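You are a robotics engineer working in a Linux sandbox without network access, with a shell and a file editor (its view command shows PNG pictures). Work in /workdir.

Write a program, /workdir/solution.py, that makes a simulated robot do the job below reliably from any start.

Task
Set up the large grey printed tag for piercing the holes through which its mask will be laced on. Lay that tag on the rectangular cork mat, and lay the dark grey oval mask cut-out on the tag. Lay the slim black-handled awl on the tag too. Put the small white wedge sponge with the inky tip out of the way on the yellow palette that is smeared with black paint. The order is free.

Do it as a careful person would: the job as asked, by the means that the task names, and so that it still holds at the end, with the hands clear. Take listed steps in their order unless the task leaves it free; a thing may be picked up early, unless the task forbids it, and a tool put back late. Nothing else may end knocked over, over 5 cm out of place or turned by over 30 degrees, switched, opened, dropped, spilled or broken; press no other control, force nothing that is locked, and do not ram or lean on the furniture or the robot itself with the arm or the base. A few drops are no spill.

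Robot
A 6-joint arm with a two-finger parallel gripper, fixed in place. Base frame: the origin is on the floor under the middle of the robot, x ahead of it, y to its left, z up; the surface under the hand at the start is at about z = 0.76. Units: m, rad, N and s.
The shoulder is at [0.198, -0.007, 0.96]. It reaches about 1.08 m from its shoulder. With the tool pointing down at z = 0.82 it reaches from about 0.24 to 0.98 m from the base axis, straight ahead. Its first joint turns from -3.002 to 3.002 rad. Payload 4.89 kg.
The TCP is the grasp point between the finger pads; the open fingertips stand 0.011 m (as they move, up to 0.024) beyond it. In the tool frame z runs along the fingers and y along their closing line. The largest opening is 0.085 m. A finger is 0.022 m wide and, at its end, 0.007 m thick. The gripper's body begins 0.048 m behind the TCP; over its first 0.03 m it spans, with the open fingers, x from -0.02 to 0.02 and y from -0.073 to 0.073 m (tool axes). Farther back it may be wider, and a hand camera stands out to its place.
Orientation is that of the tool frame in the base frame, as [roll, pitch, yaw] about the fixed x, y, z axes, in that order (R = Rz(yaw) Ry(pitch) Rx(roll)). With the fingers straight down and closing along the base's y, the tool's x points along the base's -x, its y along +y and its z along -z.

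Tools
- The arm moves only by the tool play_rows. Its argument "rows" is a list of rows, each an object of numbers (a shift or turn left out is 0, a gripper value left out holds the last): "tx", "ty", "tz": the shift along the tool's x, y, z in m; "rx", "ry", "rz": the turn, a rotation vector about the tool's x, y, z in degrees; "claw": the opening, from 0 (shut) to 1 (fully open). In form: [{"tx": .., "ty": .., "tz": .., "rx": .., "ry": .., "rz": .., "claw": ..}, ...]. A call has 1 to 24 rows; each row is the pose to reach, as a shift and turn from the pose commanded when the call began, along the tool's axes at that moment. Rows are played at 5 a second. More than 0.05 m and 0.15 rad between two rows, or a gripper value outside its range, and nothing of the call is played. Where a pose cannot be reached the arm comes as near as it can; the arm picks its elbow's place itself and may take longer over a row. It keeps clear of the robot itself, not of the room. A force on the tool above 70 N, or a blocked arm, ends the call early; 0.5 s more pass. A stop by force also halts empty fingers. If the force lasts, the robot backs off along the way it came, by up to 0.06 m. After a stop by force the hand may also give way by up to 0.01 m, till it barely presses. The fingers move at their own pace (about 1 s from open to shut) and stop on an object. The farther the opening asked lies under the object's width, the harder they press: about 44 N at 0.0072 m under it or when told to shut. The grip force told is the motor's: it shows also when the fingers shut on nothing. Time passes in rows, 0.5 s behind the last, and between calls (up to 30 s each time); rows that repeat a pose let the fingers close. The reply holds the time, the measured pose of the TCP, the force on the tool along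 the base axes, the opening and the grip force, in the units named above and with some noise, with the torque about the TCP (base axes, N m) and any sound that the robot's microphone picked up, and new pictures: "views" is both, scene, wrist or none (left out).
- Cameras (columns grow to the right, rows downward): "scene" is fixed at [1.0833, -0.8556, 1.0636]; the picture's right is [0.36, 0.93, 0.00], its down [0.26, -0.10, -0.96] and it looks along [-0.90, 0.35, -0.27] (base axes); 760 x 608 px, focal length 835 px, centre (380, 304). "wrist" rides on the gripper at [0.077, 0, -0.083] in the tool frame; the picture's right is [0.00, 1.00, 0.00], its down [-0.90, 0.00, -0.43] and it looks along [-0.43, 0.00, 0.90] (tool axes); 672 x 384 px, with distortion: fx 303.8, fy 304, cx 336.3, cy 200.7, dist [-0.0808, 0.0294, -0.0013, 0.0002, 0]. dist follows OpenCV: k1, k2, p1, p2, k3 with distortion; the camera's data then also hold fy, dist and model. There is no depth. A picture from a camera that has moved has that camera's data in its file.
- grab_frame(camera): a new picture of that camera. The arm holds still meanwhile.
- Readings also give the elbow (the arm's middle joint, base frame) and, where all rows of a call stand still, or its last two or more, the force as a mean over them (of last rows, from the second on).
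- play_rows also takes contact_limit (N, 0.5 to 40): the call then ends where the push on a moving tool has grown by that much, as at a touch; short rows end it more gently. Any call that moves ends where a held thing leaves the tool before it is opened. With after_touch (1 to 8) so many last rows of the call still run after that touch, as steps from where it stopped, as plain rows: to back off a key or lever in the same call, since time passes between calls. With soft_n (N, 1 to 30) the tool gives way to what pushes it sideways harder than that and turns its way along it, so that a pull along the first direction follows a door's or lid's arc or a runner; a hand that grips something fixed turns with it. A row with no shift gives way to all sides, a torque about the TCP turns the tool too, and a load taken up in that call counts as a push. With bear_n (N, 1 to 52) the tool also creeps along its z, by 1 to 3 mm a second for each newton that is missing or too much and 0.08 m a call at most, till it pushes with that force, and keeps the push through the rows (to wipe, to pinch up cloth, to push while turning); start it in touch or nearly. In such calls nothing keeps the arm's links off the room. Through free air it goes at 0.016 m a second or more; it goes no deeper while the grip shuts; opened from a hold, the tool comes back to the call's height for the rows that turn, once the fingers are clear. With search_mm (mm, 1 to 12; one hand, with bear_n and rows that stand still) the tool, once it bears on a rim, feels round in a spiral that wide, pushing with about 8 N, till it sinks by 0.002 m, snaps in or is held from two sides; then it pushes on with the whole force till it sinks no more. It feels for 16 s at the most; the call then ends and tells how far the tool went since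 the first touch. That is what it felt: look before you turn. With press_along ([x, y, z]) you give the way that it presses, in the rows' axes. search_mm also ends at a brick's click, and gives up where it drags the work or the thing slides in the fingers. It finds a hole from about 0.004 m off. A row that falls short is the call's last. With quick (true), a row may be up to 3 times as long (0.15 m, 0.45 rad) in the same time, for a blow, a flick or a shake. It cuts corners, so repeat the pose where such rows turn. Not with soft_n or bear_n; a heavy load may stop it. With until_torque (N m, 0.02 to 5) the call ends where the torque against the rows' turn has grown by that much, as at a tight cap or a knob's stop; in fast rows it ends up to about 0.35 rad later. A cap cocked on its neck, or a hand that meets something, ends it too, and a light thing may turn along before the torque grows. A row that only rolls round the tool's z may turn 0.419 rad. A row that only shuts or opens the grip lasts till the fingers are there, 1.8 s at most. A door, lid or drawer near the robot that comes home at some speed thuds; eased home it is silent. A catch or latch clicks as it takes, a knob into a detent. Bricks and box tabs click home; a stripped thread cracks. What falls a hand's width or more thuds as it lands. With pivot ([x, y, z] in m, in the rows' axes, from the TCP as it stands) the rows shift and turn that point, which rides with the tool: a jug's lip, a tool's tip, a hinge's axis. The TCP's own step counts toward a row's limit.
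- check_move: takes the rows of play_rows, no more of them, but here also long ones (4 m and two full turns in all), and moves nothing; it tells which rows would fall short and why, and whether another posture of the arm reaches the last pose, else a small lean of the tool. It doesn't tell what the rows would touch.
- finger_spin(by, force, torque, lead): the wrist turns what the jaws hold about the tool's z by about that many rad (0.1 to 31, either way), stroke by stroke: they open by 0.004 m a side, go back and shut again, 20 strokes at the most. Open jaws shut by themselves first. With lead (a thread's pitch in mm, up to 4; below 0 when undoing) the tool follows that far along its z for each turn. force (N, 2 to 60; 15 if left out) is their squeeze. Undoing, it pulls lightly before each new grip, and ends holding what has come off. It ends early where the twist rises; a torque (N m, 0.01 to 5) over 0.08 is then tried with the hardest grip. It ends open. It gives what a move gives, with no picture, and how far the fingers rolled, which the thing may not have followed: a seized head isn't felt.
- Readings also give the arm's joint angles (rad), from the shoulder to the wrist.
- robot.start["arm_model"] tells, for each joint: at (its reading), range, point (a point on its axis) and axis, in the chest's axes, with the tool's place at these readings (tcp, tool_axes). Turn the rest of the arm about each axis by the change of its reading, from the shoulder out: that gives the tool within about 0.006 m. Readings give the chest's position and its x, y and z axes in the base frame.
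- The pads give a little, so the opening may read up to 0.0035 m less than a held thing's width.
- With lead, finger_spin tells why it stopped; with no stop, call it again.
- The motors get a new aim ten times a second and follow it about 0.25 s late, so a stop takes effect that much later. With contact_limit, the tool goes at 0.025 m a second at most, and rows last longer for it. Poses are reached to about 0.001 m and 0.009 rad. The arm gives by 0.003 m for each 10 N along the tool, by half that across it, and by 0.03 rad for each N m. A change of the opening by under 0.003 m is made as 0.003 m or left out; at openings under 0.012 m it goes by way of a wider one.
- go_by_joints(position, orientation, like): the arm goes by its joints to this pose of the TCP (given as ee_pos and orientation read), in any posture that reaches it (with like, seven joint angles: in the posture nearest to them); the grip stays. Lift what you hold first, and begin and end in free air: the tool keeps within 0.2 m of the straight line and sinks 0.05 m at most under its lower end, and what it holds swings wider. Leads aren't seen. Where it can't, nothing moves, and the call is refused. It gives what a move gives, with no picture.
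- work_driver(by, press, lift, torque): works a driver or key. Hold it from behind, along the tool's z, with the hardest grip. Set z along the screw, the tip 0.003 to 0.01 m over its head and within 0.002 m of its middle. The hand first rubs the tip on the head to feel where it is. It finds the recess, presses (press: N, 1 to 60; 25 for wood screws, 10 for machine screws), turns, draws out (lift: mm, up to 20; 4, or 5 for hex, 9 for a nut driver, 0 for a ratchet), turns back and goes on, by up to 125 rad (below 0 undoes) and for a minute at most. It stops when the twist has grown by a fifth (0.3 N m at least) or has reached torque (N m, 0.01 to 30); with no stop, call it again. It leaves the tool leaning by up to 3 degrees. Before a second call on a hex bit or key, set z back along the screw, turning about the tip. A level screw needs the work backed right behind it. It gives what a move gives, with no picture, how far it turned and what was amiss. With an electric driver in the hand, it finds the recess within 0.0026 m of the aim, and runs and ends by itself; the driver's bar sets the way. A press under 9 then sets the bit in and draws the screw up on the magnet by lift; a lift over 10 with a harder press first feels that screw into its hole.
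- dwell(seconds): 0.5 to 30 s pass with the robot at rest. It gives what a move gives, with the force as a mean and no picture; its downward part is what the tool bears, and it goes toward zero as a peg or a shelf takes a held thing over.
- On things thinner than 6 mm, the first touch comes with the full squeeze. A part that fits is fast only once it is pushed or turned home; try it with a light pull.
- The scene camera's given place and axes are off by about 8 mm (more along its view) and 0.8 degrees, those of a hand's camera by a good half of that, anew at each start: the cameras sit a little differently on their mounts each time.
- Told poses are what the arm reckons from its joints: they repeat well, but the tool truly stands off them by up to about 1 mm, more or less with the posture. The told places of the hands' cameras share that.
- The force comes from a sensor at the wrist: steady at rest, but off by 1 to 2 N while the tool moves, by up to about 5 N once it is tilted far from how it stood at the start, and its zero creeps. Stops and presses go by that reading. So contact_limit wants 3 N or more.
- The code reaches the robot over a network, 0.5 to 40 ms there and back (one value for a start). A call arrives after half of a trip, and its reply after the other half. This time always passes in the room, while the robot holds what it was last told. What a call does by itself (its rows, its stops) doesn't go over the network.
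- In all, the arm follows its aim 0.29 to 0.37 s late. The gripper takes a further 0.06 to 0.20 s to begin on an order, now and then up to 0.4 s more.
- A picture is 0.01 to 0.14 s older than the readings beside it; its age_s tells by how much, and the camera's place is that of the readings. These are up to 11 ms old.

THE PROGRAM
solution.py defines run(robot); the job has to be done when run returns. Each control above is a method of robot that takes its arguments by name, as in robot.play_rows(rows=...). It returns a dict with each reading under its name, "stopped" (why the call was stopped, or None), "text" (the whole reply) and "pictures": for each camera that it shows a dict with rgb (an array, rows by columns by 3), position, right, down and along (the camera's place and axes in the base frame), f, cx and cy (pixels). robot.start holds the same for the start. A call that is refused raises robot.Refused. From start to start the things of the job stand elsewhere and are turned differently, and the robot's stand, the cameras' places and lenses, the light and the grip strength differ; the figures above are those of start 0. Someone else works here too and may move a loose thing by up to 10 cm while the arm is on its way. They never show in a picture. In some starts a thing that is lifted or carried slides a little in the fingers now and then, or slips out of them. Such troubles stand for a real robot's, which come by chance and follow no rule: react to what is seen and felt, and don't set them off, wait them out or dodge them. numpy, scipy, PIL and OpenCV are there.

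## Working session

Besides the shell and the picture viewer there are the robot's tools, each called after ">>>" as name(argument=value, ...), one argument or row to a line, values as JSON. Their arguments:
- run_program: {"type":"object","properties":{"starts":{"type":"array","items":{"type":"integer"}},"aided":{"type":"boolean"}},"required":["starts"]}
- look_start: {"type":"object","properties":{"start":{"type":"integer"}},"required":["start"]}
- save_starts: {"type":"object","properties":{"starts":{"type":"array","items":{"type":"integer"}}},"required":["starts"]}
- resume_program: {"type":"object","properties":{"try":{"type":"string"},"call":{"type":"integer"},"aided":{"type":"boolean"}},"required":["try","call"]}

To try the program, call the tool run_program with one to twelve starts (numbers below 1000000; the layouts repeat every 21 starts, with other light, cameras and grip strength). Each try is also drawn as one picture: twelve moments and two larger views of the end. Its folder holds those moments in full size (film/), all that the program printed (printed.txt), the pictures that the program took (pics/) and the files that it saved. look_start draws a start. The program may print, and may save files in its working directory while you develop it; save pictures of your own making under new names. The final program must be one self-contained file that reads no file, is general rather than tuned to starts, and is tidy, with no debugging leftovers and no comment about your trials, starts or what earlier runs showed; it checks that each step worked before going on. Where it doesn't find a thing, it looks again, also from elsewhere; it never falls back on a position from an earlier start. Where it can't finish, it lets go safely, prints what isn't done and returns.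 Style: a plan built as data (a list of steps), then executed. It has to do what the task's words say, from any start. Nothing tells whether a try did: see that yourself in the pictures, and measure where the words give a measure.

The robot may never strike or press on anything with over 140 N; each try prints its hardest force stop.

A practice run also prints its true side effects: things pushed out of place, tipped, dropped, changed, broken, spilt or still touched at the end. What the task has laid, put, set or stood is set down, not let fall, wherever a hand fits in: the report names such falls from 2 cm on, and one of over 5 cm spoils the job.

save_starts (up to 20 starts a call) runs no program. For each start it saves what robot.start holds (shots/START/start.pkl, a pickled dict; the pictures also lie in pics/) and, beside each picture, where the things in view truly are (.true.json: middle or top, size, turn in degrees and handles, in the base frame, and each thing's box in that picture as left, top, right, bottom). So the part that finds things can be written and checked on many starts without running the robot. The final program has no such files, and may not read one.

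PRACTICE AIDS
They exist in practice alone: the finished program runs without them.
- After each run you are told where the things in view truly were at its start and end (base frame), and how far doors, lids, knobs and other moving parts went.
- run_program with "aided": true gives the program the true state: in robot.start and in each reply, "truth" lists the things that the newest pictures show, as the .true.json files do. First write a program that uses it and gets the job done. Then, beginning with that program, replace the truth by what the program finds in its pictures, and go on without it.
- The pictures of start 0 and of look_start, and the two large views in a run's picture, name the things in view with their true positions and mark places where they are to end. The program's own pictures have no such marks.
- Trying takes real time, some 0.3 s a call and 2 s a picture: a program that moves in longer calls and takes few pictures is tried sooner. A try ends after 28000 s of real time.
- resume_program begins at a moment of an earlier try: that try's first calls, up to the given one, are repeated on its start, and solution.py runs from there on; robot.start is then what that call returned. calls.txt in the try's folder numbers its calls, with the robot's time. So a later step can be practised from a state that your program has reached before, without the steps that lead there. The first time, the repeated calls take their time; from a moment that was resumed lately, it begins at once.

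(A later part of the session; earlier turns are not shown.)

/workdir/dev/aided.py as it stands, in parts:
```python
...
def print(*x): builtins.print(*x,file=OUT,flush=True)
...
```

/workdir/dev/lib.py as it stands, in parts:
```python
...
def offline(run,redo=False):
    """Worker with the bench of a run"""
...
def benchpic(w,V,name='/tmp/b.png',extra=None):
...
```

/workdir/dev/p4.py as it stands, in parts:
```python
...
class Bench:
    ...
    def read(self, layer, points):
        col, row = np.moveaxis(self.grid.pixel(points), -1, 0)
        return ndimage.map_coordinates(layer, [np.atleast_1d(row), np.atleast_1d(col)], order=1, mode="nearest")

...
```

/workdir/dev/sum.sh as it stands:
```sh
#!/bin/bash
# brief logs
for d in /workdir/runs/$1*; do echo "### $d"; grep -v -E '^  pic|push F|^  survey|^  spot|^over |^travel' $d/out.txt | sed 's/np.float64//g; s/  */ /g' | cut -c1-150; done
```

>>> run_program(
  starts=[113,114,124,110,116,118,122,112],
  aided=true,
)

```text
start 113: the program ran to its end; ended at 390 s after 154 calls; force stops 0; side effects: none; picture: runs/019_start113/film.png
truly, at the start (base frame, m): printed tag middle [0.491, -0.517, 0.761], turned -137.0 degrees; cork piercing mat top [0.736, -0.615, 0.768], turned -135.0 degrees; mask cut-out middle [0.495, -0.665, 0.804], turned -135.0 degrees; awl middle [0.257, -0.443, 0.767], turned 60.0 degrees; wedge sponge middle [0.301, -0.588, 0.767]; paint palette middle [0.371, -0.761, 0.765], turned -135.0 degrees; short eyelash yarn middle [0.398, -0.628, 0.761]; leaf stencil middle [0.59, -0.366, 0.761], its own corners [[0.6, -0.233, 0.761], [0.484, -0.285, 0.761], [0.58, -0.499, 0.76], [0.697, -0.447, 0.761]], 100% lying open; coffee mug middle [0.293, -0.712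, 0.81], turned -127.0 degrees; thread spool middle [0.495, -0.665, 0.782], turned -135.0 degrees; cord offcut middle [0.41, -0.701, 0.761]; painted sheet middle [0.608, -0.284, 0.76], its own corners [[0.588, -0.165, 0.76], [0.489, -0.264, 0.76], [0.629, -0.404, 0.761], [0.728, -0.305, 0.76]], 100% lying open; long eyelash yarn middle [0.408, -0.733, 0.761]; brick stencil middle [0.668, -0.444, 0.76], its own corners [[0.668, -0.37, 0.76], [0.617, -0.391, 0.76], [0.669, -0.519, 0.76], [0.72, -0.498, 0.76]], 100% lying open; lid middle [0.718, -0.454, 0.818], turned 15.0 degrees; rubber roller middle [0.144, -0.679, 0.777], turned to -0.0 degrees (shut 0.0, open 360.0)
truly, at the end (base frame, m): printed tag middle [0.737, -0.618, 0.769], turned -44.0 degrees; cork piercing mat top [0.736, -0.616, 0.768], turned -135.0 degrees; mask cut-out middle [0.746, -0.63, 0.77], turned 166.0 degrees; awl middle [0.723, -0.591, 0.776], turned 46.0 degrees; wedge sponge middle [0.373, -0.744, 0.776]; paint palette middle [0.371, -0.761, 0.765], turned -135.0 degrees; coffee mug middle [0.293, -0.712, 0.81], turned -127.0 degrees; plastic spatula middle [0.309, -0.765, 0.764], turned -135.0 degrees; plastic cup middle [0.253, -0.821, 0.797], turned -135.0 degrees; rinse jar middle [0.316, -0.859, 0.813], turned -135.0 degrees; plastic card middle [0.363, -0.788, 0.767], turned -135.0 degrees; long eyelash yarn middle [0.408, -0.733, 0.761]; cord offcut middle [0.41, -0.701, 0.761]; short eyelash yarn middle [0.398, -0.628, 0.761]; computer mouse middle [0.177, -0.76, 0.773], turned -135.0 degrees; thread spool middle [0.492, -0.662, 0.782], turned -135.0 degrees
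truly, parts that move: rubber roller turns from 0 (shut) to 360 (open) degrees: -0 at the start, -0 to -0 on the way, -0 at the end; punch lever turns from 0 (shut) to 24 (open) degrees: -0 at the start, -0 to -0 on the way, -0 at the end; punch pin slides from 0 (shut) to 6 (open) mm: -0 at the start, -0 to -0 on the way, -0 at the end; binder clip handle turns from 0 (shut) to 32 (open) degrees: -0 at the start, -0 to -0 on the way, -0 at the end

start 114: the program ran to its end; ended at 352 s after 139 calls; force stops 0; side effects: none; picture: runs/019_start114/film.png
truly, at the start (base frame, m): printed tag middle [0.526, -0.482, 0.761], turned -137.0 degrees; cork piercing mat top [0.771, -0.58, 0.768], turned -135.0 degrees; mask cut-out middle [0.53, -0.629, 0.804], turned -135.0 degrees; awl middle [0.361, -0.45, 0.767], turned 112.0 degrees; wedge sponge middle [0.336, -0.553, 0.767]; paint palette middle [0.406, -0.725, 0.765], turned -135.0 degrees; ink roller middle [0.147, -0.611, 0.77], turned -135.0 degrees; rubber roller middle [0.179, -0.643, 0.777], turned to -0.0 degrees (shut 0.0, open 360.0); coffee mug middle [0.329, -0.677, 0.81], turned -127.0 degrees; computer mouse middle [0.212, -0.725, 0.773], turned -135.0 degrees; plastic cup middle [0.289, -0.786, 0.797], turned -135.0 degrees; plastic spatula middle [0.345, -0.73, 0.764], turned -135.0 degrees; short eyelash yarn middle [0.433, -0.593, 0.761]; rinse jar middle [0.351, -0.823, 0.813], turned -135.0 degrees; marker pen middle [0.077, -0.867, 0.769], turned 35.0 degrees; plastic card middle [0.398, -0.752, 0.767], turned -135.0 degrees
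truly, at the end (base frame, m): printed tag middle [0.775, -0.584, 0.769], turned -43.0 degrees; cork piercing mat top [0.771, -0.581, 0.768], turned -135.0 degrees; mask cut-out middle [0.79, -0.589, 0.77], turned -58.0 degrees; awl middle [0.76, -0.556, 0.776], turned 47.0 degrees; wedge sponge middle [0.402, -0.717, 0.775]; paint palette middle [0.406, -0.725, 0.765], turned -135.0 degrees; coffee mug middle [0.329, -0.677, 0.81], turned -127.0 degrees; plastic spatula middle [0.345, -0.73, 0.764], turned -135.0 degrees; plastic cup middle [0.289, -0.786, 0.797], turned -135.0 degrees; rinse jar middle [0.351, -0.823, 0.813], turned -135.0 degrees; plastic card middle [0.399, -0.752, 0.767], turned -136.0 degrees; long eyelash yarn middle [0.444, -0.697, 0.761]; cord offcut middle [0.445, -0.666, 0.761]; short eyelash yarn middle [0.433, -0.593, 0.761]; computer mouse middle [0.212, -0.725, 0.773], turned -135.0 degrees; thread spool middle [0.528, -0.627, 0.782], turned -135.0 degrees
truly, parts that move: rubber roller turns from 0 (shut) to 360 (open) degrees: -0 at the start, -0 to -0 on the way, -0 at the end; punch lever turns from 0 (shut) to 24 (open) degrees: -0 at the start, -0 to -0 on the way, -0 at the end

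start 124: the program ran to its end; ended at 400 s after 169 calls; force stops 0; side effects: none; picture: runs/019_start124/film.png
truly, at the start (base frame, m): printed tag middle [0.42, -0.517, 0.761], turned -137.0 degrees; cork piercing mat top [0.665, -0.615, 0.768], turned -135.0 degrees; mask cut-out middle [0.424, -0.665, 0.804], turned -135.0 degrees; awl middle [0.226, -0.472, 0.767], turned 124.0 degrees; wedge sponge middle [0.23, -0.588, 0.767]; paint palette middle [0.3, -0.761, 0.765], turned -135.0 degrees; painted sheet middle [0.537, -0.284, 0.76], its own corners [[0.517, -0.165, 0.76], [0.418, -0.264, 0.76], [0.558, -0.404, 0.761], [0.657, -0.305, 0.76]], 100% lying open; leaf stencil middle [0.52, -0.366, 0.761], its own corners [[0.53, -0.233, 0.761], [0.413, -0.285, 0.761], [0.509, -0.499, 0.76], [0.626, -0.447, 0.761]], 100% lying open; elastic offcut middle [0.607, -0.367, 0.761]; small glue bottle middle [0.639, -0.368, 0.768], turned -66.0 degrees; gel plate middle [0.735, -0.212, 0.766], turned -135.0 degrees; lid middle [0.648, -0.454, 0.818], turned 15.0 degrees; shallow paint pot middle [0.645, -0.405, 0.768], turned -135.0 degrees; brick stencil middle [0.598, -0.444, 0.76], its own corners [[0.597, -0.37, 0.76], [0.546, -0.391, 0.76], [0.598, -0.519, 0.76], [0.649, -0.498, 0.76]], 100% lying open; medium jar middle [0.648, -0.454, 0.79], turned 15.0 degrees; rubber stamp middle [0.778, -0.071, 0.799], turned -45.0 degrees
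truly, at the end (base frame, m): printed tag middle [0.665, -0.619, 0.769], turned -44.0 degrees; mask cut-out middle [0.675, -0.63, 0.77], turned 151.0 degrees; awl middle [0.651, -0.592, 0.776], turned 46.0 degrees; wedge sponge middle [0.294, -0.753, 0.775]; paint palette middle [0.3, -0.761, 0.765], turned -135.0 degrees; coffee mug middle [0.223, -0.712, 0.81], turned -127.0 degrees; plastic spatula middle [0.239, -0.765, 0.764], turned -135.0 degrees; plastic cup middle [0.183, -0.821, 0.797], turned -135.0 degrees; rinse jar middle [0.245, -0.859, 0.813], turned -135.0 degrees; plastic card middle [0.292, -0.788, 0.767], turned -135.0 degrees; long eyelash yarn middle [0.338, -0.733, 0.761]; cord offcut middle [0.339, -0.701, 0.761]; short eyelash yarn middle [0.327, -0.628, 0.761]; computer mouse middle [0.106, -0.76, 0.773], turned -135.0 degrees; thread spool middle [0.422, -0.662, 0.782], turned -135.0 degrees; rubber roller middle [0.073, -0.679, 0.777], turned to -0.0 degrees (shut 0.0, open 360.0)
truly, parts that move: rubber roller turns from 0 (shut) to 360 (open) degrees: -0 at the start, -0 to -0 on the way, -0 at the end; punch lever turns from 0 (shut) to 24 (open) degrees: -0 at the start, -0 to -0 on the way, -0 at the end; punch pin slides from 0 (shut) to 6 (open) mm: -0 at the start, -0 to -0 on the way, -0 at the end

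start 110: the program ran to its end; ended at 326 s after 136 calls; force stops 0; side effects: none; picture: runs/019_start110/film.png
truly, at the start (base frame, m): printed tag middle [0.42, -0.517, 0.761], turned -137.0 degrees; cork piercing mat top [0.665, -0.615, 0.768], turned -135.0 degrees; mask cut-out middle [0.424, -0.665, 0.804], turned -135.0 degrees; awl middle [0.121, -0.589, 0.767], turned -69.0 degrees; wedge sponge middle [0.23, -0.588, 0.767]; paint palette middle [0.3, -0.761, 0.765], turned -135.0 degrees; coffee mug middle [0.223, -0.712, 0.81], turned -127.0 degrees; short eyelash yarn middle [0.327, -0.628, 0.761]; thread spool middle [0.424, -0.665, 0.782], turned -135.0 degrees; cord offcut middle [0.339, -0.701, 0.761]; long eyelash yarn middle [0.338, -0.733, 0.761]; plastic card middle [0.292, -0.788, 0.767], turned -135.0 degrees; plastic spatula middle [0.238, -0.765, 0.764], turned -135.0 degrees; punch lever middle [0.55, -0.733, 0.826], turned to -0.0 degrees (shut 0.0, open 24.0); rubber roller middle [0.073, -0.679, 0.777], turned to -0.0 degrees (shut 0.0, open 360.0); plastic cup middle [0.183, -0.821, 0.797], turned -135.0 degrees
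truly, at the end (base frame, m): printed tag middle [0.668, -0.617, 0.769], turned -44.0 degrees; cork piercing mat top [0.665, -0.616, 0.768], turned -135.0 degrees; mask cut-out middle [0.676, -0.631, 0.77], turned 151.0 degrees; awl middle [0.653, -0.59, 0.776], turned 46.0 degrees; wedge sponge middle [0.302, -0.751, 0.775]; paint palette middle [0.3, -0.761, 0.765], turned -135.0 degrees; coffee mug middle [0.223, -0.712, 0.81], turned -127.0 degrees; plastic spatula middle [0.238, -0.765, 0.764], turned -135.0 degrees; plastic cup middle [0.183, -0.821, 0.797], turned -135.0 degrees; plastic card middle [0.292, -0.788, 0.767], turned -135.0 degrees; rinse jar middle [0.245, -0.859, 0.813], turned -135.0 degrees; long eyelash yarn middle [0.338, -0.733, 0.761]; cord offcut middle [0.339, -0.701, 0.761]; short eyelash yarn middle [0.327, -0.628, 0.761]; computer mouse middle [0.106, -0.76, 0.773], turned -135.0 degrees; thread spool middle [0.422, -0.662, 0.782], turned -135.0 degrees
truly, parts that move: punch lever turns from 0 (shut) to 24 (open) degrees: -0 at the start, -0 to -0 on the way, -0 at the end; rubber roller turns from 0 (shut) to 360 (open) degrees: -0 at the start, -0 to -0 on the way, -0 at the end; punch pin slides from 0 (shut) to 6 (open) mm: -0 at the start, -0 to -0 on the way, -0 at the end

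start 116: the program ran to its end; ended at 374 s after 145 calls; force stops 0; side effects: none; picture: runs/019_start116/film.png
truly, at the start (base frame, m): printed tag middle [0.526, -0.552, 0.761], turned -137.0 degrees; cork piercing mat top [0.771, -0.65, 0.768], turned -135.0 degrees; mask cut-out middle [0.53, -0.7, 0.804], turned -135.0 degrees; awl middle [0.287, -0.574, 0.767], turned -116.0 degrees; wedge sponge middle [0.336, -0.623, 0.767]; paint palette middle [0.406, -0.796, 0.765], turned -135.0 degrees; ink roller middle [0.147, -0.682, 0.77], turned -135.0 degrees; rubber roller middle [0.179, -0.714, 0.777], turned to -0.0 degrees (shut 0.0, open 360.0); coffee mug middle [0.329, -0.747, 0.81], turned -127.0 degrees; computer mouse middle [0.212, -0.796, 0.773], turned -135.0 degrees
truly, at the end (base frame, m): printed tag middle [0.776, -0.654, 0.769], turned -45.0 degrees; cork piercing mat top [0.771, -0.651, 0.768], turned -135.0 degrees; mask cut-out middle [0.792, -0.658, 0.77], turned -75.0 degrees; awl middle [0.749, -0.642, 0.776], turned -135.0 degrees; wedge sponge middle [0.409, -0.786, 0.775]; paint palette middle [0.408, -0.796, 0.765], turned -135.0 degrees; coffee mug middle [0.329, -0.747, 0.81], turned -127.0 degrees; plastic spatula middle [0.346, -0.8, 0.764], turned -134.0 degrees; plastic cup middle [0.289, -0.856, 0.797], turned -135.0 degrees; plastic card middle [0.4, -0.822, 0.767], turned -135.0 degrees; rinse jar middle [0.351, -0.894, 0.813], turned -135.0 degrees; long eyelash yarn middle [0.444, -0.768, 0.761]; cord offcut middle [0.445, -0.736, 0.761]; short eyelash yarn middle [0.433, -0.664, 0.761]; computer mouse middle [0.212, -0.796, 0.773], turned -135.0 degrees; thread spool middle [0.528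, -0.697, 0.782], turned -135.0 degrees
truly, parts that move: rubber roller turns from 0 (shut) to 360 (open) degrees: -0 at the start, -0 to -0 on the way, -0 at the end; punch lever turns from 0 (shut) to 24 (open) degrees: -0 at the start, -0 to -0 on the way, -0 at the end; punch pin slides from 0 (shut) to 6 (open) mm: -0 at the start, -0 to -0 on the way, -0 at the end

start 118: the program ran to its end; ended at 344 s after 139 calls; force stops 0; side effects: none; picture: runs/019_start118/film.png
truly, at the start (base frame, m): printed tag middle [0.49, -0.517, 0.761], turned -137.0 degrees; cork piercing mat top [0.735, -0.615, 0.768], turned -135.0 degrees; mask cut-out middle [0.495, -0.665, 0.804], turned -135.0 degrees; awl middle [0.258, -0.486, 0.767], turned -44.0 degrees; wedge sponge middle [0.301, -0.588, 0.767]; paint palette middle [0.371, -0.761, 0.765], turned -135.0 degrees; short eyelash yarn middle [0.398, -0.628, 0.761]; coffee mug middle [0.293, -0.712, 0.81], turned -127.0 degrees; ink roller middle [0.112, -0.647, 0.77], turned -135.0 degrees; rubber roller middle [0.144, -0.679, 0.777], turned to -0.0 degrees (shut 0.0, open 360.0); leaf stencil middle [0.59, -0.366, 0.761], its own corners [[0.6, -0.233, 0.761], [0.484, -0.285, 0.761], [0.58, -0.499, 0.76], [0.697, -0.447, 0.761]], 100% lying open; cord offcut middle [0.41, -0.701, 0.761]; thread spool middle [0.495, -0.665, 0.782], turned -135.0 degrees; computer mouse middle [0.176, -0.76, 0.773], turned -135.0 degrees; long eyelash yarn middle [0.408, -0.733, 0.761]; plastic spatula middle [0.309, -0.765, 0.764], turned -135.0 degrees
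truly, at the end (base frame, m): printed tag middle [0.739, -0.623, 0.769], turned -46.0 degrees; cork piercing mat top [0.737, -0.616, 0.768], turned -135.0 degrees; mask cut-out middle [0.753, -0.627, 0.77], turned -61.0 degrees; awl middle [0.725, -0.594, 0.776], turned 44.0 degrees; wedge sponge middle [0.364, -0.752, 0.775]; paint palette middle [0.371, -0.761, 0.765], turned -135.0 degrees; coffee mug middle [0.293, -0.712, 0.81], turned -127.0 degrees; plastic spatula middle [0.309, -0.765, 0.764], turned -135.0 degrees; plastic cup middle [0.253, -0.821, 0.797], turned -135.0 degrees; rinse jar middle [0.315, -0.859, 0.813], turned -135.0 degrees; plastic card middle [0.363, -0.788, 0.767], turned -135.0 degrees; long eyelash yarn middle [0.408, -0.733, 0.761]; cord offcut middle [0.41, -0.701, 0.761]; short eyelash yarn middle [0.398, -0.628, 0.761]; computer mouse middle [0.176, -0.76, 0.773], turned -135.0 degrees; thread spool middle [0.493, -0.662, 0.782], turned -135.0 degrees
truly, parts that move: rubber roller turns from 0 (shut) to 360 (open) degrees: -0 at the start, -0 to -0 on the way, -0 at the end; punch lever turns from 0 (shut) to 24 (open) degrees: -0 at the start, -0 to -0 on the way, -0 at the end; punch pin slides from 0 (shut) to 6 (open) mm: -0 at the start, -0 to -0 on the way, -0 at the end; binder clip handle turns from 0 (shut) to 32 (open) degrees: -0 at the start, -0 to -0 on the way, -0 at the end

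start 122: the program ran to its end; ended at 354 s after 139 calls; force stops 0; side effects: none; picture: runs/019_start122/film.png
truly, at the start (base frame, m): printed tag middle [0.42, -0.517, 0.761], turned -137.0 degrees; cork piercing mat top [0.665, -0.615, 0.768], turned -135.0 degrees; mask cut-out middle [0.424, -0.665, 0.804], turned -135.0 degrees; awl middle [0.205, -0.512, 0.767], turned 134.0 degrees; wedge sponge middle [0.23, -0.588, 0.767]; paint palette middle [0.3, -0.761, 0.765], turned -135.0 degrees; ink roller middle [0.041, -0.647, 0.77], turned -135.0 degrees; rubber roller middle [0.073, -0.679, 0.777], turned to -0.0 degrees (shut 0.0, open 360.0); computer mouse middle [0.106, -0.76, 0.773], turned -135.0 degrees; coffee mug middle [0.223, -0.712, 0.81], turned -127.0 degrees; plastic cup middle [0.183, -0.821, 0.797], turned -135.0 degrees; plastic spatula middle [0.238, -0.765, 0.764], turned -135.0 degrees; marker pen middle [-0.03, -0.903, 0.769], turned 35.0 degrees; rinse jar middle [0.245, -0.859, 0.813], turned -135.0 degrees; cup of creamer middle [0.099, -0.933, 0.788], turned -135.0 degrees; short eyelash yarn middle [0.327, -0.628, 0.761]
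truly, at the end (base frame, m): printed tag middle [0.667, -0.62, 0.769], turned -44.0 degrees; cork piercing mat top [0.665, -0.616, 0.768], turned -135.0 degrees; mask cut-out middle [0.676, -0.632, 0.77], turned 151.0 degrees; awl middle [0.653, -0.592, 0.776], turned 47.0 degrees; wedge sponge middle [0.296, -0.751, 0.775]; paint palette middle [0.3, -0.761, 0.765], turned -135.0 degrees; coffee mug middle [0.223, -0.712, 0.81], turned -127.0 degrees; plastic spatula middle [0.238, -0.765, 0.764], turned -135.0 degrees; plastic cup middle [0.183, -0.821, 0.797], turned -135.0 degrees; rinse jar middle [0.245, -0.859, 0.813], turned -135.0 degrees; plastic card middle [0.292, -0.788, 0.767], turned -135.0 degrees; long eyelash yarn middle [0.338, -0.733, 0.761]; cord offcut middle [0.339, -0.701, 0.761]; short eyelash yarn middle [0.327, -0.628, 0.761]; computer mouse middle [0.106, -0.76, 0.773], turned -135.0 degrees; thread spool middle [0.422, -0.662, 0.782], turned -135.0 degrees
truly, parts that move: rubber roller turns from 0 (shut) to 360 (open) degrees: -0 at the start, -0 to -0 on the way, -0 at the end; punch lever turns from 0 (shut) to 24 (open) degrees: -0 at the start, -0 to -0 on the way, -0 at the end; punch pin slides from 0 (shut) to 6 (open) mm: -0 at the start, -0 to -0 on the way, -0 at the end

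start 112: the program ran to its end; ended at 394 s after 158 calls; force stops 0; side effects: none; picture: runs/019_start112/film.png
truly, at the start (base frame, m): printed tag middle [0.42, -0.517, 0.761], turned -137.0 degrees; cork piercing mat top [0.665, -0.615, 0.768], turned -135.0 degrees; mask cut-out middle [0.424, -0.665, 0.804], turned -135.0 degrees; awl middle [0.189, -0.462, 0.767], turned -121.0 degrees; wedge sponge middle [0.23, -0.588, 0.767]; paint palette middle [0.3, -0.761, 0.765], turned -135.0 degrees; painted sheet middle [0.537, -0.284, 0.76], its own corners [[0.517, -0.165, 0.76], [0.418, -0.264, 0.76], [0.558, -0.404, 0.761], [0.657, -0.305, 0.76]], 100% lying open; leaf stencil middle [0.52, -0.366, 0.761], its own corners [[0.53, -0.233, 0.761], [0.413, -0.285, 0.761], [0.509, -0.499, 0.76], [0.626, -0.447, 0.761]], 100% lying open; elastic offcut middle [0.607, -0.367, 0.761]; small glue bottle middle [0.639, -0.368, 0.768], turned -66.0 degrees; lid middle [0.648, -0.454, 0.818], turned 15.0 degrees; shallow paint pot middle [0.645, -0.405, 0.768], turned -135.0 degrees; brick stencil middle [0.598, -0.444, 0.76], its own corners [[0.597, -0.37, 0.76], [0.546, -0.391, 0.76], [0.598, -0.519, 0.76], [0.649, -0.498, 0.76]], 100% lying open; medium jar middle [0.648, -0.454, 0.79], turned 15.0 degrees; gel plate middle [0.735, -0.212, 0.766], turned -135.0 degrees; glue stick cap middle [0.849, -0.141, 0.84], turned -135.0 degrees
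truly, at the end (base frame, m): printed tag middle [0.666, -0.618, 0.769], turned -44.0 degrees; cork piercing mat top [0.665, -0.615, 0.768], turned -135.0 degrees; mask cut-out middle [0.67, -0.636, 0.77], turned 150.0 degrees; awl middle [0.652, -0.592, 0.776], turned 46.0 degrees; wedge sponge middle [0.295, -0.753, 0.775]; paint palette middle [0.3, -0.761, 0.765], turned -135.0 degrees; coffee mug middle [0.222, -0.712, 0.81], turned -127.0 degrees; plastic spatula middle [0.238, -0.765, 0.764], turned -135.0 degrees; plastic cup middle [0.183, -0.821, 0.797], turned -135.0 degrees; plastic card middle [0.292, -0.788, 0.767], turned -135.0 degrees; rinse jar middle [0.245, -0.859, 0.813], turned -135.0 degrees; long eyelash yarn middle [0.338, -0.733, 0.761]; cord offcut middle [0.339, -0.701, 0.761]; short eyelash yarn middle [0.327, -0.628, 0.761]; computer mouse middle [0.106, -0.76, 0.773], turned -135.0 degrees; thread spool middle [0.422, -0.663, 0.782], turned -135.0 degrees
truly, parts that move: rubber roller turns from 0 (shut) to 360 (open) degrees: -0 at the start, -0 to -0 on the way, -0 at the end; punch lever turns from 0 (shut) to 24 (open) degrees: -0 at the start, -0 to -0 on the way, -0 at the end; punch pin slides from 0 (shut) to 6 (open) mm: -0 at the start, -0 to -0 on the way, -0 at the end
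```

```bash
cd /workdir && cat > dev/brief.py <<'E'
import sys,glob,re
for d in sorted(glob.glob('/workdir/runs/'+sys.argv[1]+'*')):
    L=open(d+'/out.txt').read().replace('np.float64','').split('\n')
    print('###',d[14:],L[0][:12])
    print('  confirm',' '.join('%s:%s'%(l.split()[1][:3],l.split()[2]) for l in L if l.startswith('confirm')))
    print('  plans',' | '.join(re.sub(r' cost [-0-9.]+| grip|plan |room ','',l) for l in L if l.startswith('plan')))
    print('  F',' '.join(l.split()[-1] for l in L if l.startswith(('took sponge','over sponge'))),'travel',' '.join('%s/%s'%(l.split()[-5],l.split()[-1]) for l in L if l.startswith('travel')),'over',' '.join(l.split()[-1] for l in L if l.startswith('overhang')))
    low={}
    for l in L:
        m=re.match(r'  (spot|survey) (\w+) ([0-9.]+)',l)
        if m: low.setdefault(m[2],[]).append(float(m[3]))
    print('  min',{k:min(v) for k,v in low.items()})
    n={}
    for l in L:
        m=re.match(r' +\[moved call \d+\] ([a-z -]+) \[',l)
        if m: n[m[1]]=n.get(m[1],0)+1
        if 'TROUBLE' in l or 'Error' in l: print('  ',l[:140])
    print('  moved',n)
E
python3 dev/brief.py 019
```

```text
### 019_start110 table 0.7604
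  confirm spo:0.93 pal:0.92 tag:0.95 tag:0.9 tag:0.68 mat:0.77 mas:0.8 tag:0.52 awl:0.71 tag:0.59
  plans sponge 0.0140 | tag 0.0140 bite 223 -0.049 -1 lay -45 | mask 0.0127 bite 317 0 1 lay -119 | awl 0.0140
  F 1.4 1.4 travel 0.00/0.005 0.00/0.038 0.00/0.024 0.10/0.029 over -0.0222 -0.0084 -0.0136 -0.0109 -0.0212 -0.0093 -0.0136 -0.0109
  min {'mat': 0.85, 'palette': 0.36, 'tag': 0.75, 'mask': 0.47, 'awl': 0.62, 'sponge': 0.57}
  moved {'wedge sponge': 2, 'printed tag': 4, 'mask cut-out': 2, 'awl': 2}
### 019_start112 table 0.7602
  confirm spo:0.96 pal:0.82 awl:0.87 tag:0.96 tag:0.94 tag:0.74 mat:0.72 mas:0.9 tag:0.72 awl:0.82 tag:0.64
  plans sponge 0.0140 | awl 0.0140 | tag 0.0140 bite 223 -0.049 -1 lay -45 | mask 0.0127 bite 317 0 1 lay -119 | awl 0.0140
  F 1.6 1.5 travel 0.00/0.006 0.00/0.030 0.00/0.034 0.00/0.022 0.04/0.022 over -0.0231 -0.0104 -0.0143 -0.0117 -0.0229 -0.0096 -0.0137 -0.0117
  min {'mat': 0.84, 'palette': 0.6, 'tag': 0.73, 'mask': 0.44, 'awl': 0.63, 'sponge': 0.51}
  moved {'wedge sponge': 2, 'awl': 3, 'printed tag': 4, 'mask cut-out': 2}
### 019_start113 table 0.7607
  confirm spo:0.92 pal:0.91 awl:0.85 tag:0.91 tag:0.88 tag:0.73 mat:0.8 mas:0.62 tag:0.57 awl:0.84 tag:0.65
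  plans sponge 0.0140 | awl 0.0140 | tag 0.0140 bite 223 -0.049 -1 lay -45 | mask 0.0129 bite 317 0 1 lay -104 | awl 0.0140
  F 1.4 0.9 travel 0.00/0.001 0.00/0.015 0.00/0.035 0.00/0.022 0.00/0.011 over -0.0128 -0.0099 -0.015 -0.0092 -0.0139 -0.0087 -0.0156 -0.0092
  min {'mat': 0.85, 'palette': 0.55, 'tag': 0.74, 'mask': 0.46, 'awl': 0.65, 'sponge': 0.58}
  moved {'wedge sponge': 2, 'awl': 3, 'printed tag': 4, 'mask cut-out': 2, 'thread spool': 1}
### 019_start114      [moved 
  confirm spo:0.89 pal:0.96 tag:0.94 tag:0.94 tag:0.73 mat:0.75 mas:0.77 tag:0.82 awl:0.74 tag:0.67
  plans sponge 0.0140 | tag 0.0140 bite 223 -0.049 -1 lay -45 | mask 0.0126 bite 317 0 1 lay 32 | awl 0.0140
  F 1.2 1.1 travel 0.00/0.003 0.00/0.021 0.00/0.022 0.04/0.023 over -0.0223 -0.0064 -0.0148 -0.0103 -0.0211 -0.0058 -0.016 -0.0103
  min {'mat': 0.82, 'palette': 0.65, 'tag': 0.75, 'mask': 0.47, 'awl': 0.59, 'sponge': 0.59}
  moved {'blank tag': 2, 'wedge sponge': 2, 'printed tag': 4, 'mask cut-out': 2, 'awl': 2}
### 019_start116 table 0.7600
  confirm spo:0.91 pal:0.95 tag:0.97 tag:0.93 tag:0.65 mat:0.71 mas:0.84 tag:0.63 awl:0.86 tag:0.76
  plans sponge 0.0140 | tag 0.0140 bite 223 -0.049 -1 lay -45 | mask 0.0122 bite 317 0 1 lay 15 | awl 0.0140
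  F 1.4 1.2 travel 0.00/0.007 0.00/0.035 0.00/0.024 0.06/0.031 over -0.0203 -0.0081 -0.0155 -0.0114 -0.0208 -0.0069 -0.0156 -0.0114
  min {'mat': 0.84, 'palette': 0.64, 'tag': 0.78, 'mask': 0.43, 'awl': 0.6, 'sponge': 0.58}
  moved {'wedge sponge': 2, 'printed tag': 4, 'mask cut-out': 2, 'awl': 2}
### 019_start118 table 0.7607
  confirm spo:0.91 pal:0.94 tag:0.98 tag:0.97 tag:0.34 mat:0.74 mas:0.88 tag:0.85 awl:0.77 tag:0.72
  plans sponge 0.0128 | tag 0.0140 bite 223 -0.049 -1 lay -45 | mask 0.0121 bite 317 0 1 lay 29 | awl 0.0140
  F 1.8 1.0 travel 0.00/0.004 0.00/0.040 0.00/0.021 0.00/0.031 over -0.0245 -0.0043 -0.0187 -0.01 -0.0246 -0.0049 -0.0159 -0.01
  min {'mat': 0.86, 'palette': 0.5, 'tag': 0.77, 'mask': 0.43, 'awl': 0.59, 'sponge': 0.51}
  moved {'printed tag': 5, 'wedge sponge': 2, 'mask cut-out': 2, 'awl': 2}
### 019_start122 table 0.7600
  confirm spo:0.81 pal:0.9 tag:0.93 tag:0.95 tag:0.63 mat:0.72 mas:0.77 tag:0.53 awl:0.81 tag:0.72
  plans sponge -0.0001 | tag 0.0140 bite 223 -0.049 -1 lay -45 | mask 0.0122 bite 317 0 1 lay -119 | awl 0.0140
  F 1.5 2.0 travel 0.08/0.004 0.00/0.033 0.00/0.022 0.04/0.026 over -0.0207 -0.0079 -0.0143 -0.011 -0.0214 -0.0058 -0.0134 -0.0107
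  min {'mat': 0.79, 'palette': 0.69, 'tag': 0.76, 'mask': 0.47, 'awl': 0.6, 'sponge': 0.56}
  moved {'wedge sponge': 2, 'printed tag': 4, 'mask cut-out': 2, 'awl': 2}
### 019_start124 table 0.7599
  confirm spo:0.96 pal:0.76 tag:0.92 tag:0.92 tag:0.76 mat:0.76 mas:0.6 tag:0.71 awl:0.75 tag:0.68
  plans sponge 0.0140 | tag 0.0140 bite 223 -0.049 -1 lay -45 | mask 0.0129 bite 317 0 1 lay -119 | awl 0.0140
  F 1.4 1.4 travel 0.00/0.003 0.00/0.035 0.00/0.021 0.04/0.023 over -0.0235 -0.0113 -0.0143 -0.01 -0.0235 -0.0102 -0.0158 -0.01
  min {'mat': 0.56, 'palette': 0.68, 'tag': 0.75, 'mask': 0.48, 'awl': 0.65, 'sponge': 0.63}
  moved {'wedge sponge': 2, 'printed tag': 4, 'mask cut-out': 2, 'awl': 2}
```

```bash
cd /workdir && grep -h 'blank' runs/019_start114/out.txt; sed -n '1,3p' runs/019_start114/out.txt; dev/sum.sh 019_start118 | sed -n '2,30p'; grep -B3 -A6 'spot mat 0.5' runs/019_start124/out.txt; grep -c pic runs/019_start124/out.txt runs/019_start110/out.txt;  grep 'spot mask' runs/019_start124/out.txt
```

```text
     [moved call 23] blank tag [ 0.965 -0.329  0.761] -> [ 0.244 -1.015  0.761] -135.0 0
     [moved call 31] blank tag [ 0.244 -1.015  0.761] -> [ 0.965 -0.329  0.761] -135.0 0
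     [moved call 23] blank tag [ 0.965 -0.329  0.761] -> [ 0.244 -1.015  0.761] -135.0 0
     [moved call 31] blank tag [ 0.244 -1.015  0.761] -> [ 0.965 -0.329  0.761] -135.0 0
table 0.7603 [-0.001  -0.0013 -0.0017  0.0042  0.0056 -0.0005]
table 0.7607 [ 0.0019 -0.0025 0.0012 -0.0041 -0.0024 -0.0008]
== lay the sponge on the palette t=60.2
 [moved call 37] printed tag [ 0.49 -0.517 0.761] -> [ 0.433 -0.492 0.761] -136.0 0
plan sponge room 0.0128 cost 0.0048 grip cost 0.0048
confirm sponge 0.91
took sponge 0.0148 1.8
 [moved call 49] wedge sponge [ 0.301 -0.588 0.767] -> [ 0.364 -0.752 0.797] None None
confirm palette 0.94
touch dz 0.0006 [1.2, 0.8, 0.2]
 [moved call 56] wedge sponge [ 0.364 -0.752 0.797] -> [ 0.364 -0.752 0.775] None None
overhang sponge -0.0245
== lay the tag on the mat t=130.6
slides cost 1.8 [(133, (0.15))]
confirm tag 0.98
 [moved call 72] printed tag [ 0.433 -0.492 0.761] -> [ 0.382 -0.438 0.761] -137.0 0
slides cost 1.4 [(133, (0.075))]
confirm tag 0.97
 [moved call 84] printed tag [ 0.382 -0.438 0.761] -> [ 0.33 -0.383 0.761] -137.0 0
plan tag room 0.0140 cost 0.0025 bite 223 -0.049 -1 lay -45
confirm tag 0.34
took tag 0.0013 17.8
 [moved call 92] printed tag [ 0.33 -0.383 0.761] -> [ 0.74 -0.624 0.824] -53.0 42
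confirm mat 0.74
touch dz -0.0004 [-0.3, -1.7, 1.9]
 [moved call 100] printed tag [ 0.74 -0.624 0.824] -> [ 0.739 -0.623 0.769] -46.0 0
overhang tag -0.0043
== lay the mask on the tag t=239.6
plan mask room 0.0121 cost 0.0134 bite 317 0 1 lay 29
confirm mask 0.88
runs/019_start124/out.txt:41
runs/019_start110/out.txt:24
  spot mask 0.61 [ 0.4249 -0.6669  0.8029] -43 err 2mm
  spot mask 0.50 [ 0.674  -0.6315  0.7689] -121 err 2mm
  spot mask 0.48 [ 0.6725 -0.6323  0.7689] -119 err 3mm
```

```bash
cd /workdir && grep -E 'survey' runs/019_start124/out.txt; sed -n '33,39p' runs/019_start118/calls.txt; cat > /tmp/t2.py <<'E'
exec(open('/workdir/dev/lib.py').read())
w,L,V=offline('019_start124'); benchpic(w,V)
im=cv2.imread('/tmp/b.png'); cv2.imwrite('/tmp/b.png',im[300:800,400:])
print([np.round(l['pos'],2).tolist() for l in L[:15]])
E
python3 /tmp/t2.py | tail -1
```

```text
  survey mat 0.56 [ 0.6387 -0.6409  0.7599] 44 err 37mm
  survey palette 0.68 [ 0.3003 -0.7601  0.7599] 0 err 1mm
  survey tag 0.85 [ 0.4187 -0.5181  0.7599] 133 err 2mm
  survey mask 0.62 [ 0.4251 -0.6672  0.8019] -46 err 2mm
  survey awl 0.75 [ 0.2291 -0.4797  0.7599] 123 err 8mm
  survey sponge 0.63 [ 0.2231 -0.5881  0.7599] -14 err 7mm
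33 57.3 s play_rows
34 59.1 s play_rows
35 60.2 s play_rows
36 93.7 s play_rows
37 93.7 s grab_frame
38 97.0 s play_rows
39 97.0 s grab_frame
[[0.5, -0.37, 1.02], [0.39, -0.46, 1.02], [0.27, -0.53, 1.02], [0.14, -0.56, 1.02], [0.0, -0.57, 1.02], [-0.1, -0.77, 1.02], [0.09, -0.79, 1.02], [0.28, -0.76, 1.02], [0.46, -0.68, 1.02], [0.61, -0.57, 1.02], [0.61, -0.64, 1.02], [0.44, -0.76, 1.02], [0.24, -0.83, 1.02], [0.04, -0.85, 1.02], [-0.17, -0.82, 1.02]]
```

View /tmp/b.png

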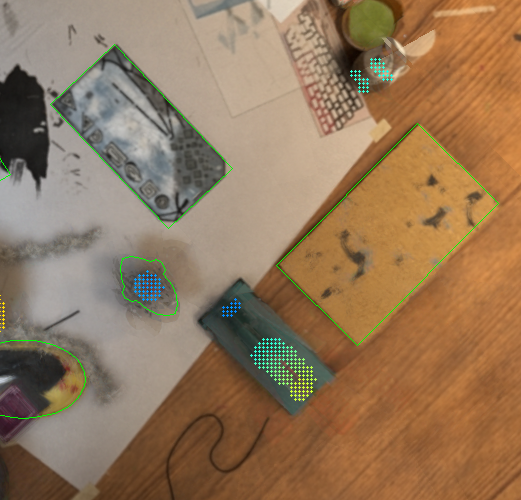

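```bash
cd /workdir && for r in 006_start0 006_start4; do echo $r; grep -E 'pos \[|slip' runs/$r/printed.txt | sed 's/ q \[[^]]*\]//; s/err \[[^]]*\]//' | cut -c1-150 | head -12; done; grep -v STOP runs/007_start4/printed.txt | cut -c1-130 | head -24
```

```text
006_start0
0.001 0.01 1 slip [-19.5  22.5] [0.9, -0.5, 2.4] -137.0 0.0449
0.001 0.01 -1 slip [ 29.3 -31.4] [-0.8, 0.6, 2.3] -137.0 0.0449
0.002 0.01 1 slip [-12.8  14.1] [1.2, -1.4, 4.9] -137.0 0.0449
0.002 0.01 -1 slip [ 12.7 -12. ] [-1.9, 2.1, 5.8] -137.0 0.0449
0.004 0.01 1 slip [-6.1  7. ] [2.6, -3.3, 10.2] -136.0 0.0449
0.004 0.01 -1 slip [ 6.  -5.3] [-3.6, 3.2, 10.3] -137.0 0.0449
0.004 0.004 1 slip [-4.7  5.5] [2.3, -3.5, 10.1] -137.0 0.0452
0.004 0.004 -1 slip [ 2.7 -1.2] [-3.0, 3.8, 11.1] -137.0 0.0452
0.002 0.004 1 slip [-4.3  6.1] [1.1, -1.6, 5.6] -137.0 0.0449
0.002 0.004 -1 slip [ 3.7 -4. ] [-1.5, 2.6, 6.4] -137.0 0.0449
0.002 0.025 1 slip [-14.4  15.2] [1.7, -1.2, 6.8] -136.0 0.0449
0.002 0.025 -1 slip [ 23.3 -23.7] [-2.5, 3.2, 9.9] -137.0 0.0449
006_start4
0.001 0.01 1 slip [-18.4  19.2] [1.0, -0.9, 2.8] -137.0 0.0448
0.001 0.01 -1 slip [ 27.2 -29.8] [-1.2, 1.0, 3.1] -137.0 0.0448
0.002 0.01 1 slip [-12.5  11.9] [2.2, -1.4, 3.9] -137.0 0.0451
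0.002 0.01 -1 slip [ 11.2 -11.3] [-1.5, 2.1, 5.3] -137.0 0.0451
0.004 0.01 1 slip [-6.2  8. ] [2.9, -2.4, 10.1] -137.0 0.0451
0.004 0.01 -1 slip [ 5.6 -5.4] [-3.6, 3.8, 10.6] -137.0 0.0454
0.004 0.004 1 slip [-4.8  6.1] [-1.3, 3.2, 7.6] -137.0 0.0448
0.004 0.004 -1 slip [ 59.7 -63.6] [-0.2, -0.1, -0.2] -137.0 0.0448
0.002 0.004 1 slip [-9.2  9.2] [2.0, -0.4, 6.1] -137.0 0.0451
0.002 0.004 -1 slip [ 10.7 -10.4] [-1.4, 2.6, 5.9] -136.0 0.0448
0.002 0.025 1 slip [-22.  25.] [0.9, 0.0, 10.7] -136.0 0.0451
0.002 0.025 -1 slip [ 16.4 -17.3] [-0.5, 1.1, 3.5] -136.0 0.0448
0.0005 1 0.7836 [0.3, 0.1, 0.3] slip [-2.9  3.5] [0.5, -0.3, 3.2] -137.0 0.0352 0.7835
0.0005 -1 0.7834 [0.8, 0.6, 1.2] slip [ 3.4 -2.9] [-0.4, -0.2, -0.1] -137.0 0.0349 0.7835
0.001 1 0.7837 [0.4, 0.2, 0.4] slip [-3.1  2.6] [0.4, -0.6, 3.0] -137.0 0.0352 0.7835
0.001 -1 0.7832 [0.6, -0.2, 0.5] slip [ 2.9 -3.9] [-1.1, 0.9, 2.0] -137.0 0.0352 0.7834
0.0 1 0.7835 [0.1, 0.3, 0.5] slip [-2.5  3.3] [0.8, -0.5, 2.8] -137.0 0.0352 0.7834
-0.0003 -1 0.7833 [0.3, 0.1, 0.6] slip [ 1.5 -3.4] [-0.2, 0.0, -0.2] -137.0 0.0349 0.7837
0.002 1 0.7835 [0.7, -0.4, 0.1] slip [-3.1  3.6] [0.9, -0.2, 6.0] -137.0 0.0352 0.7836
0.002 -1 0.7834 [0.9, 0.2, 0.2] slip [ 0.1 -0.3] [1.4, -1.0, 4.1] -137.0 0.0352 0.7834
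```

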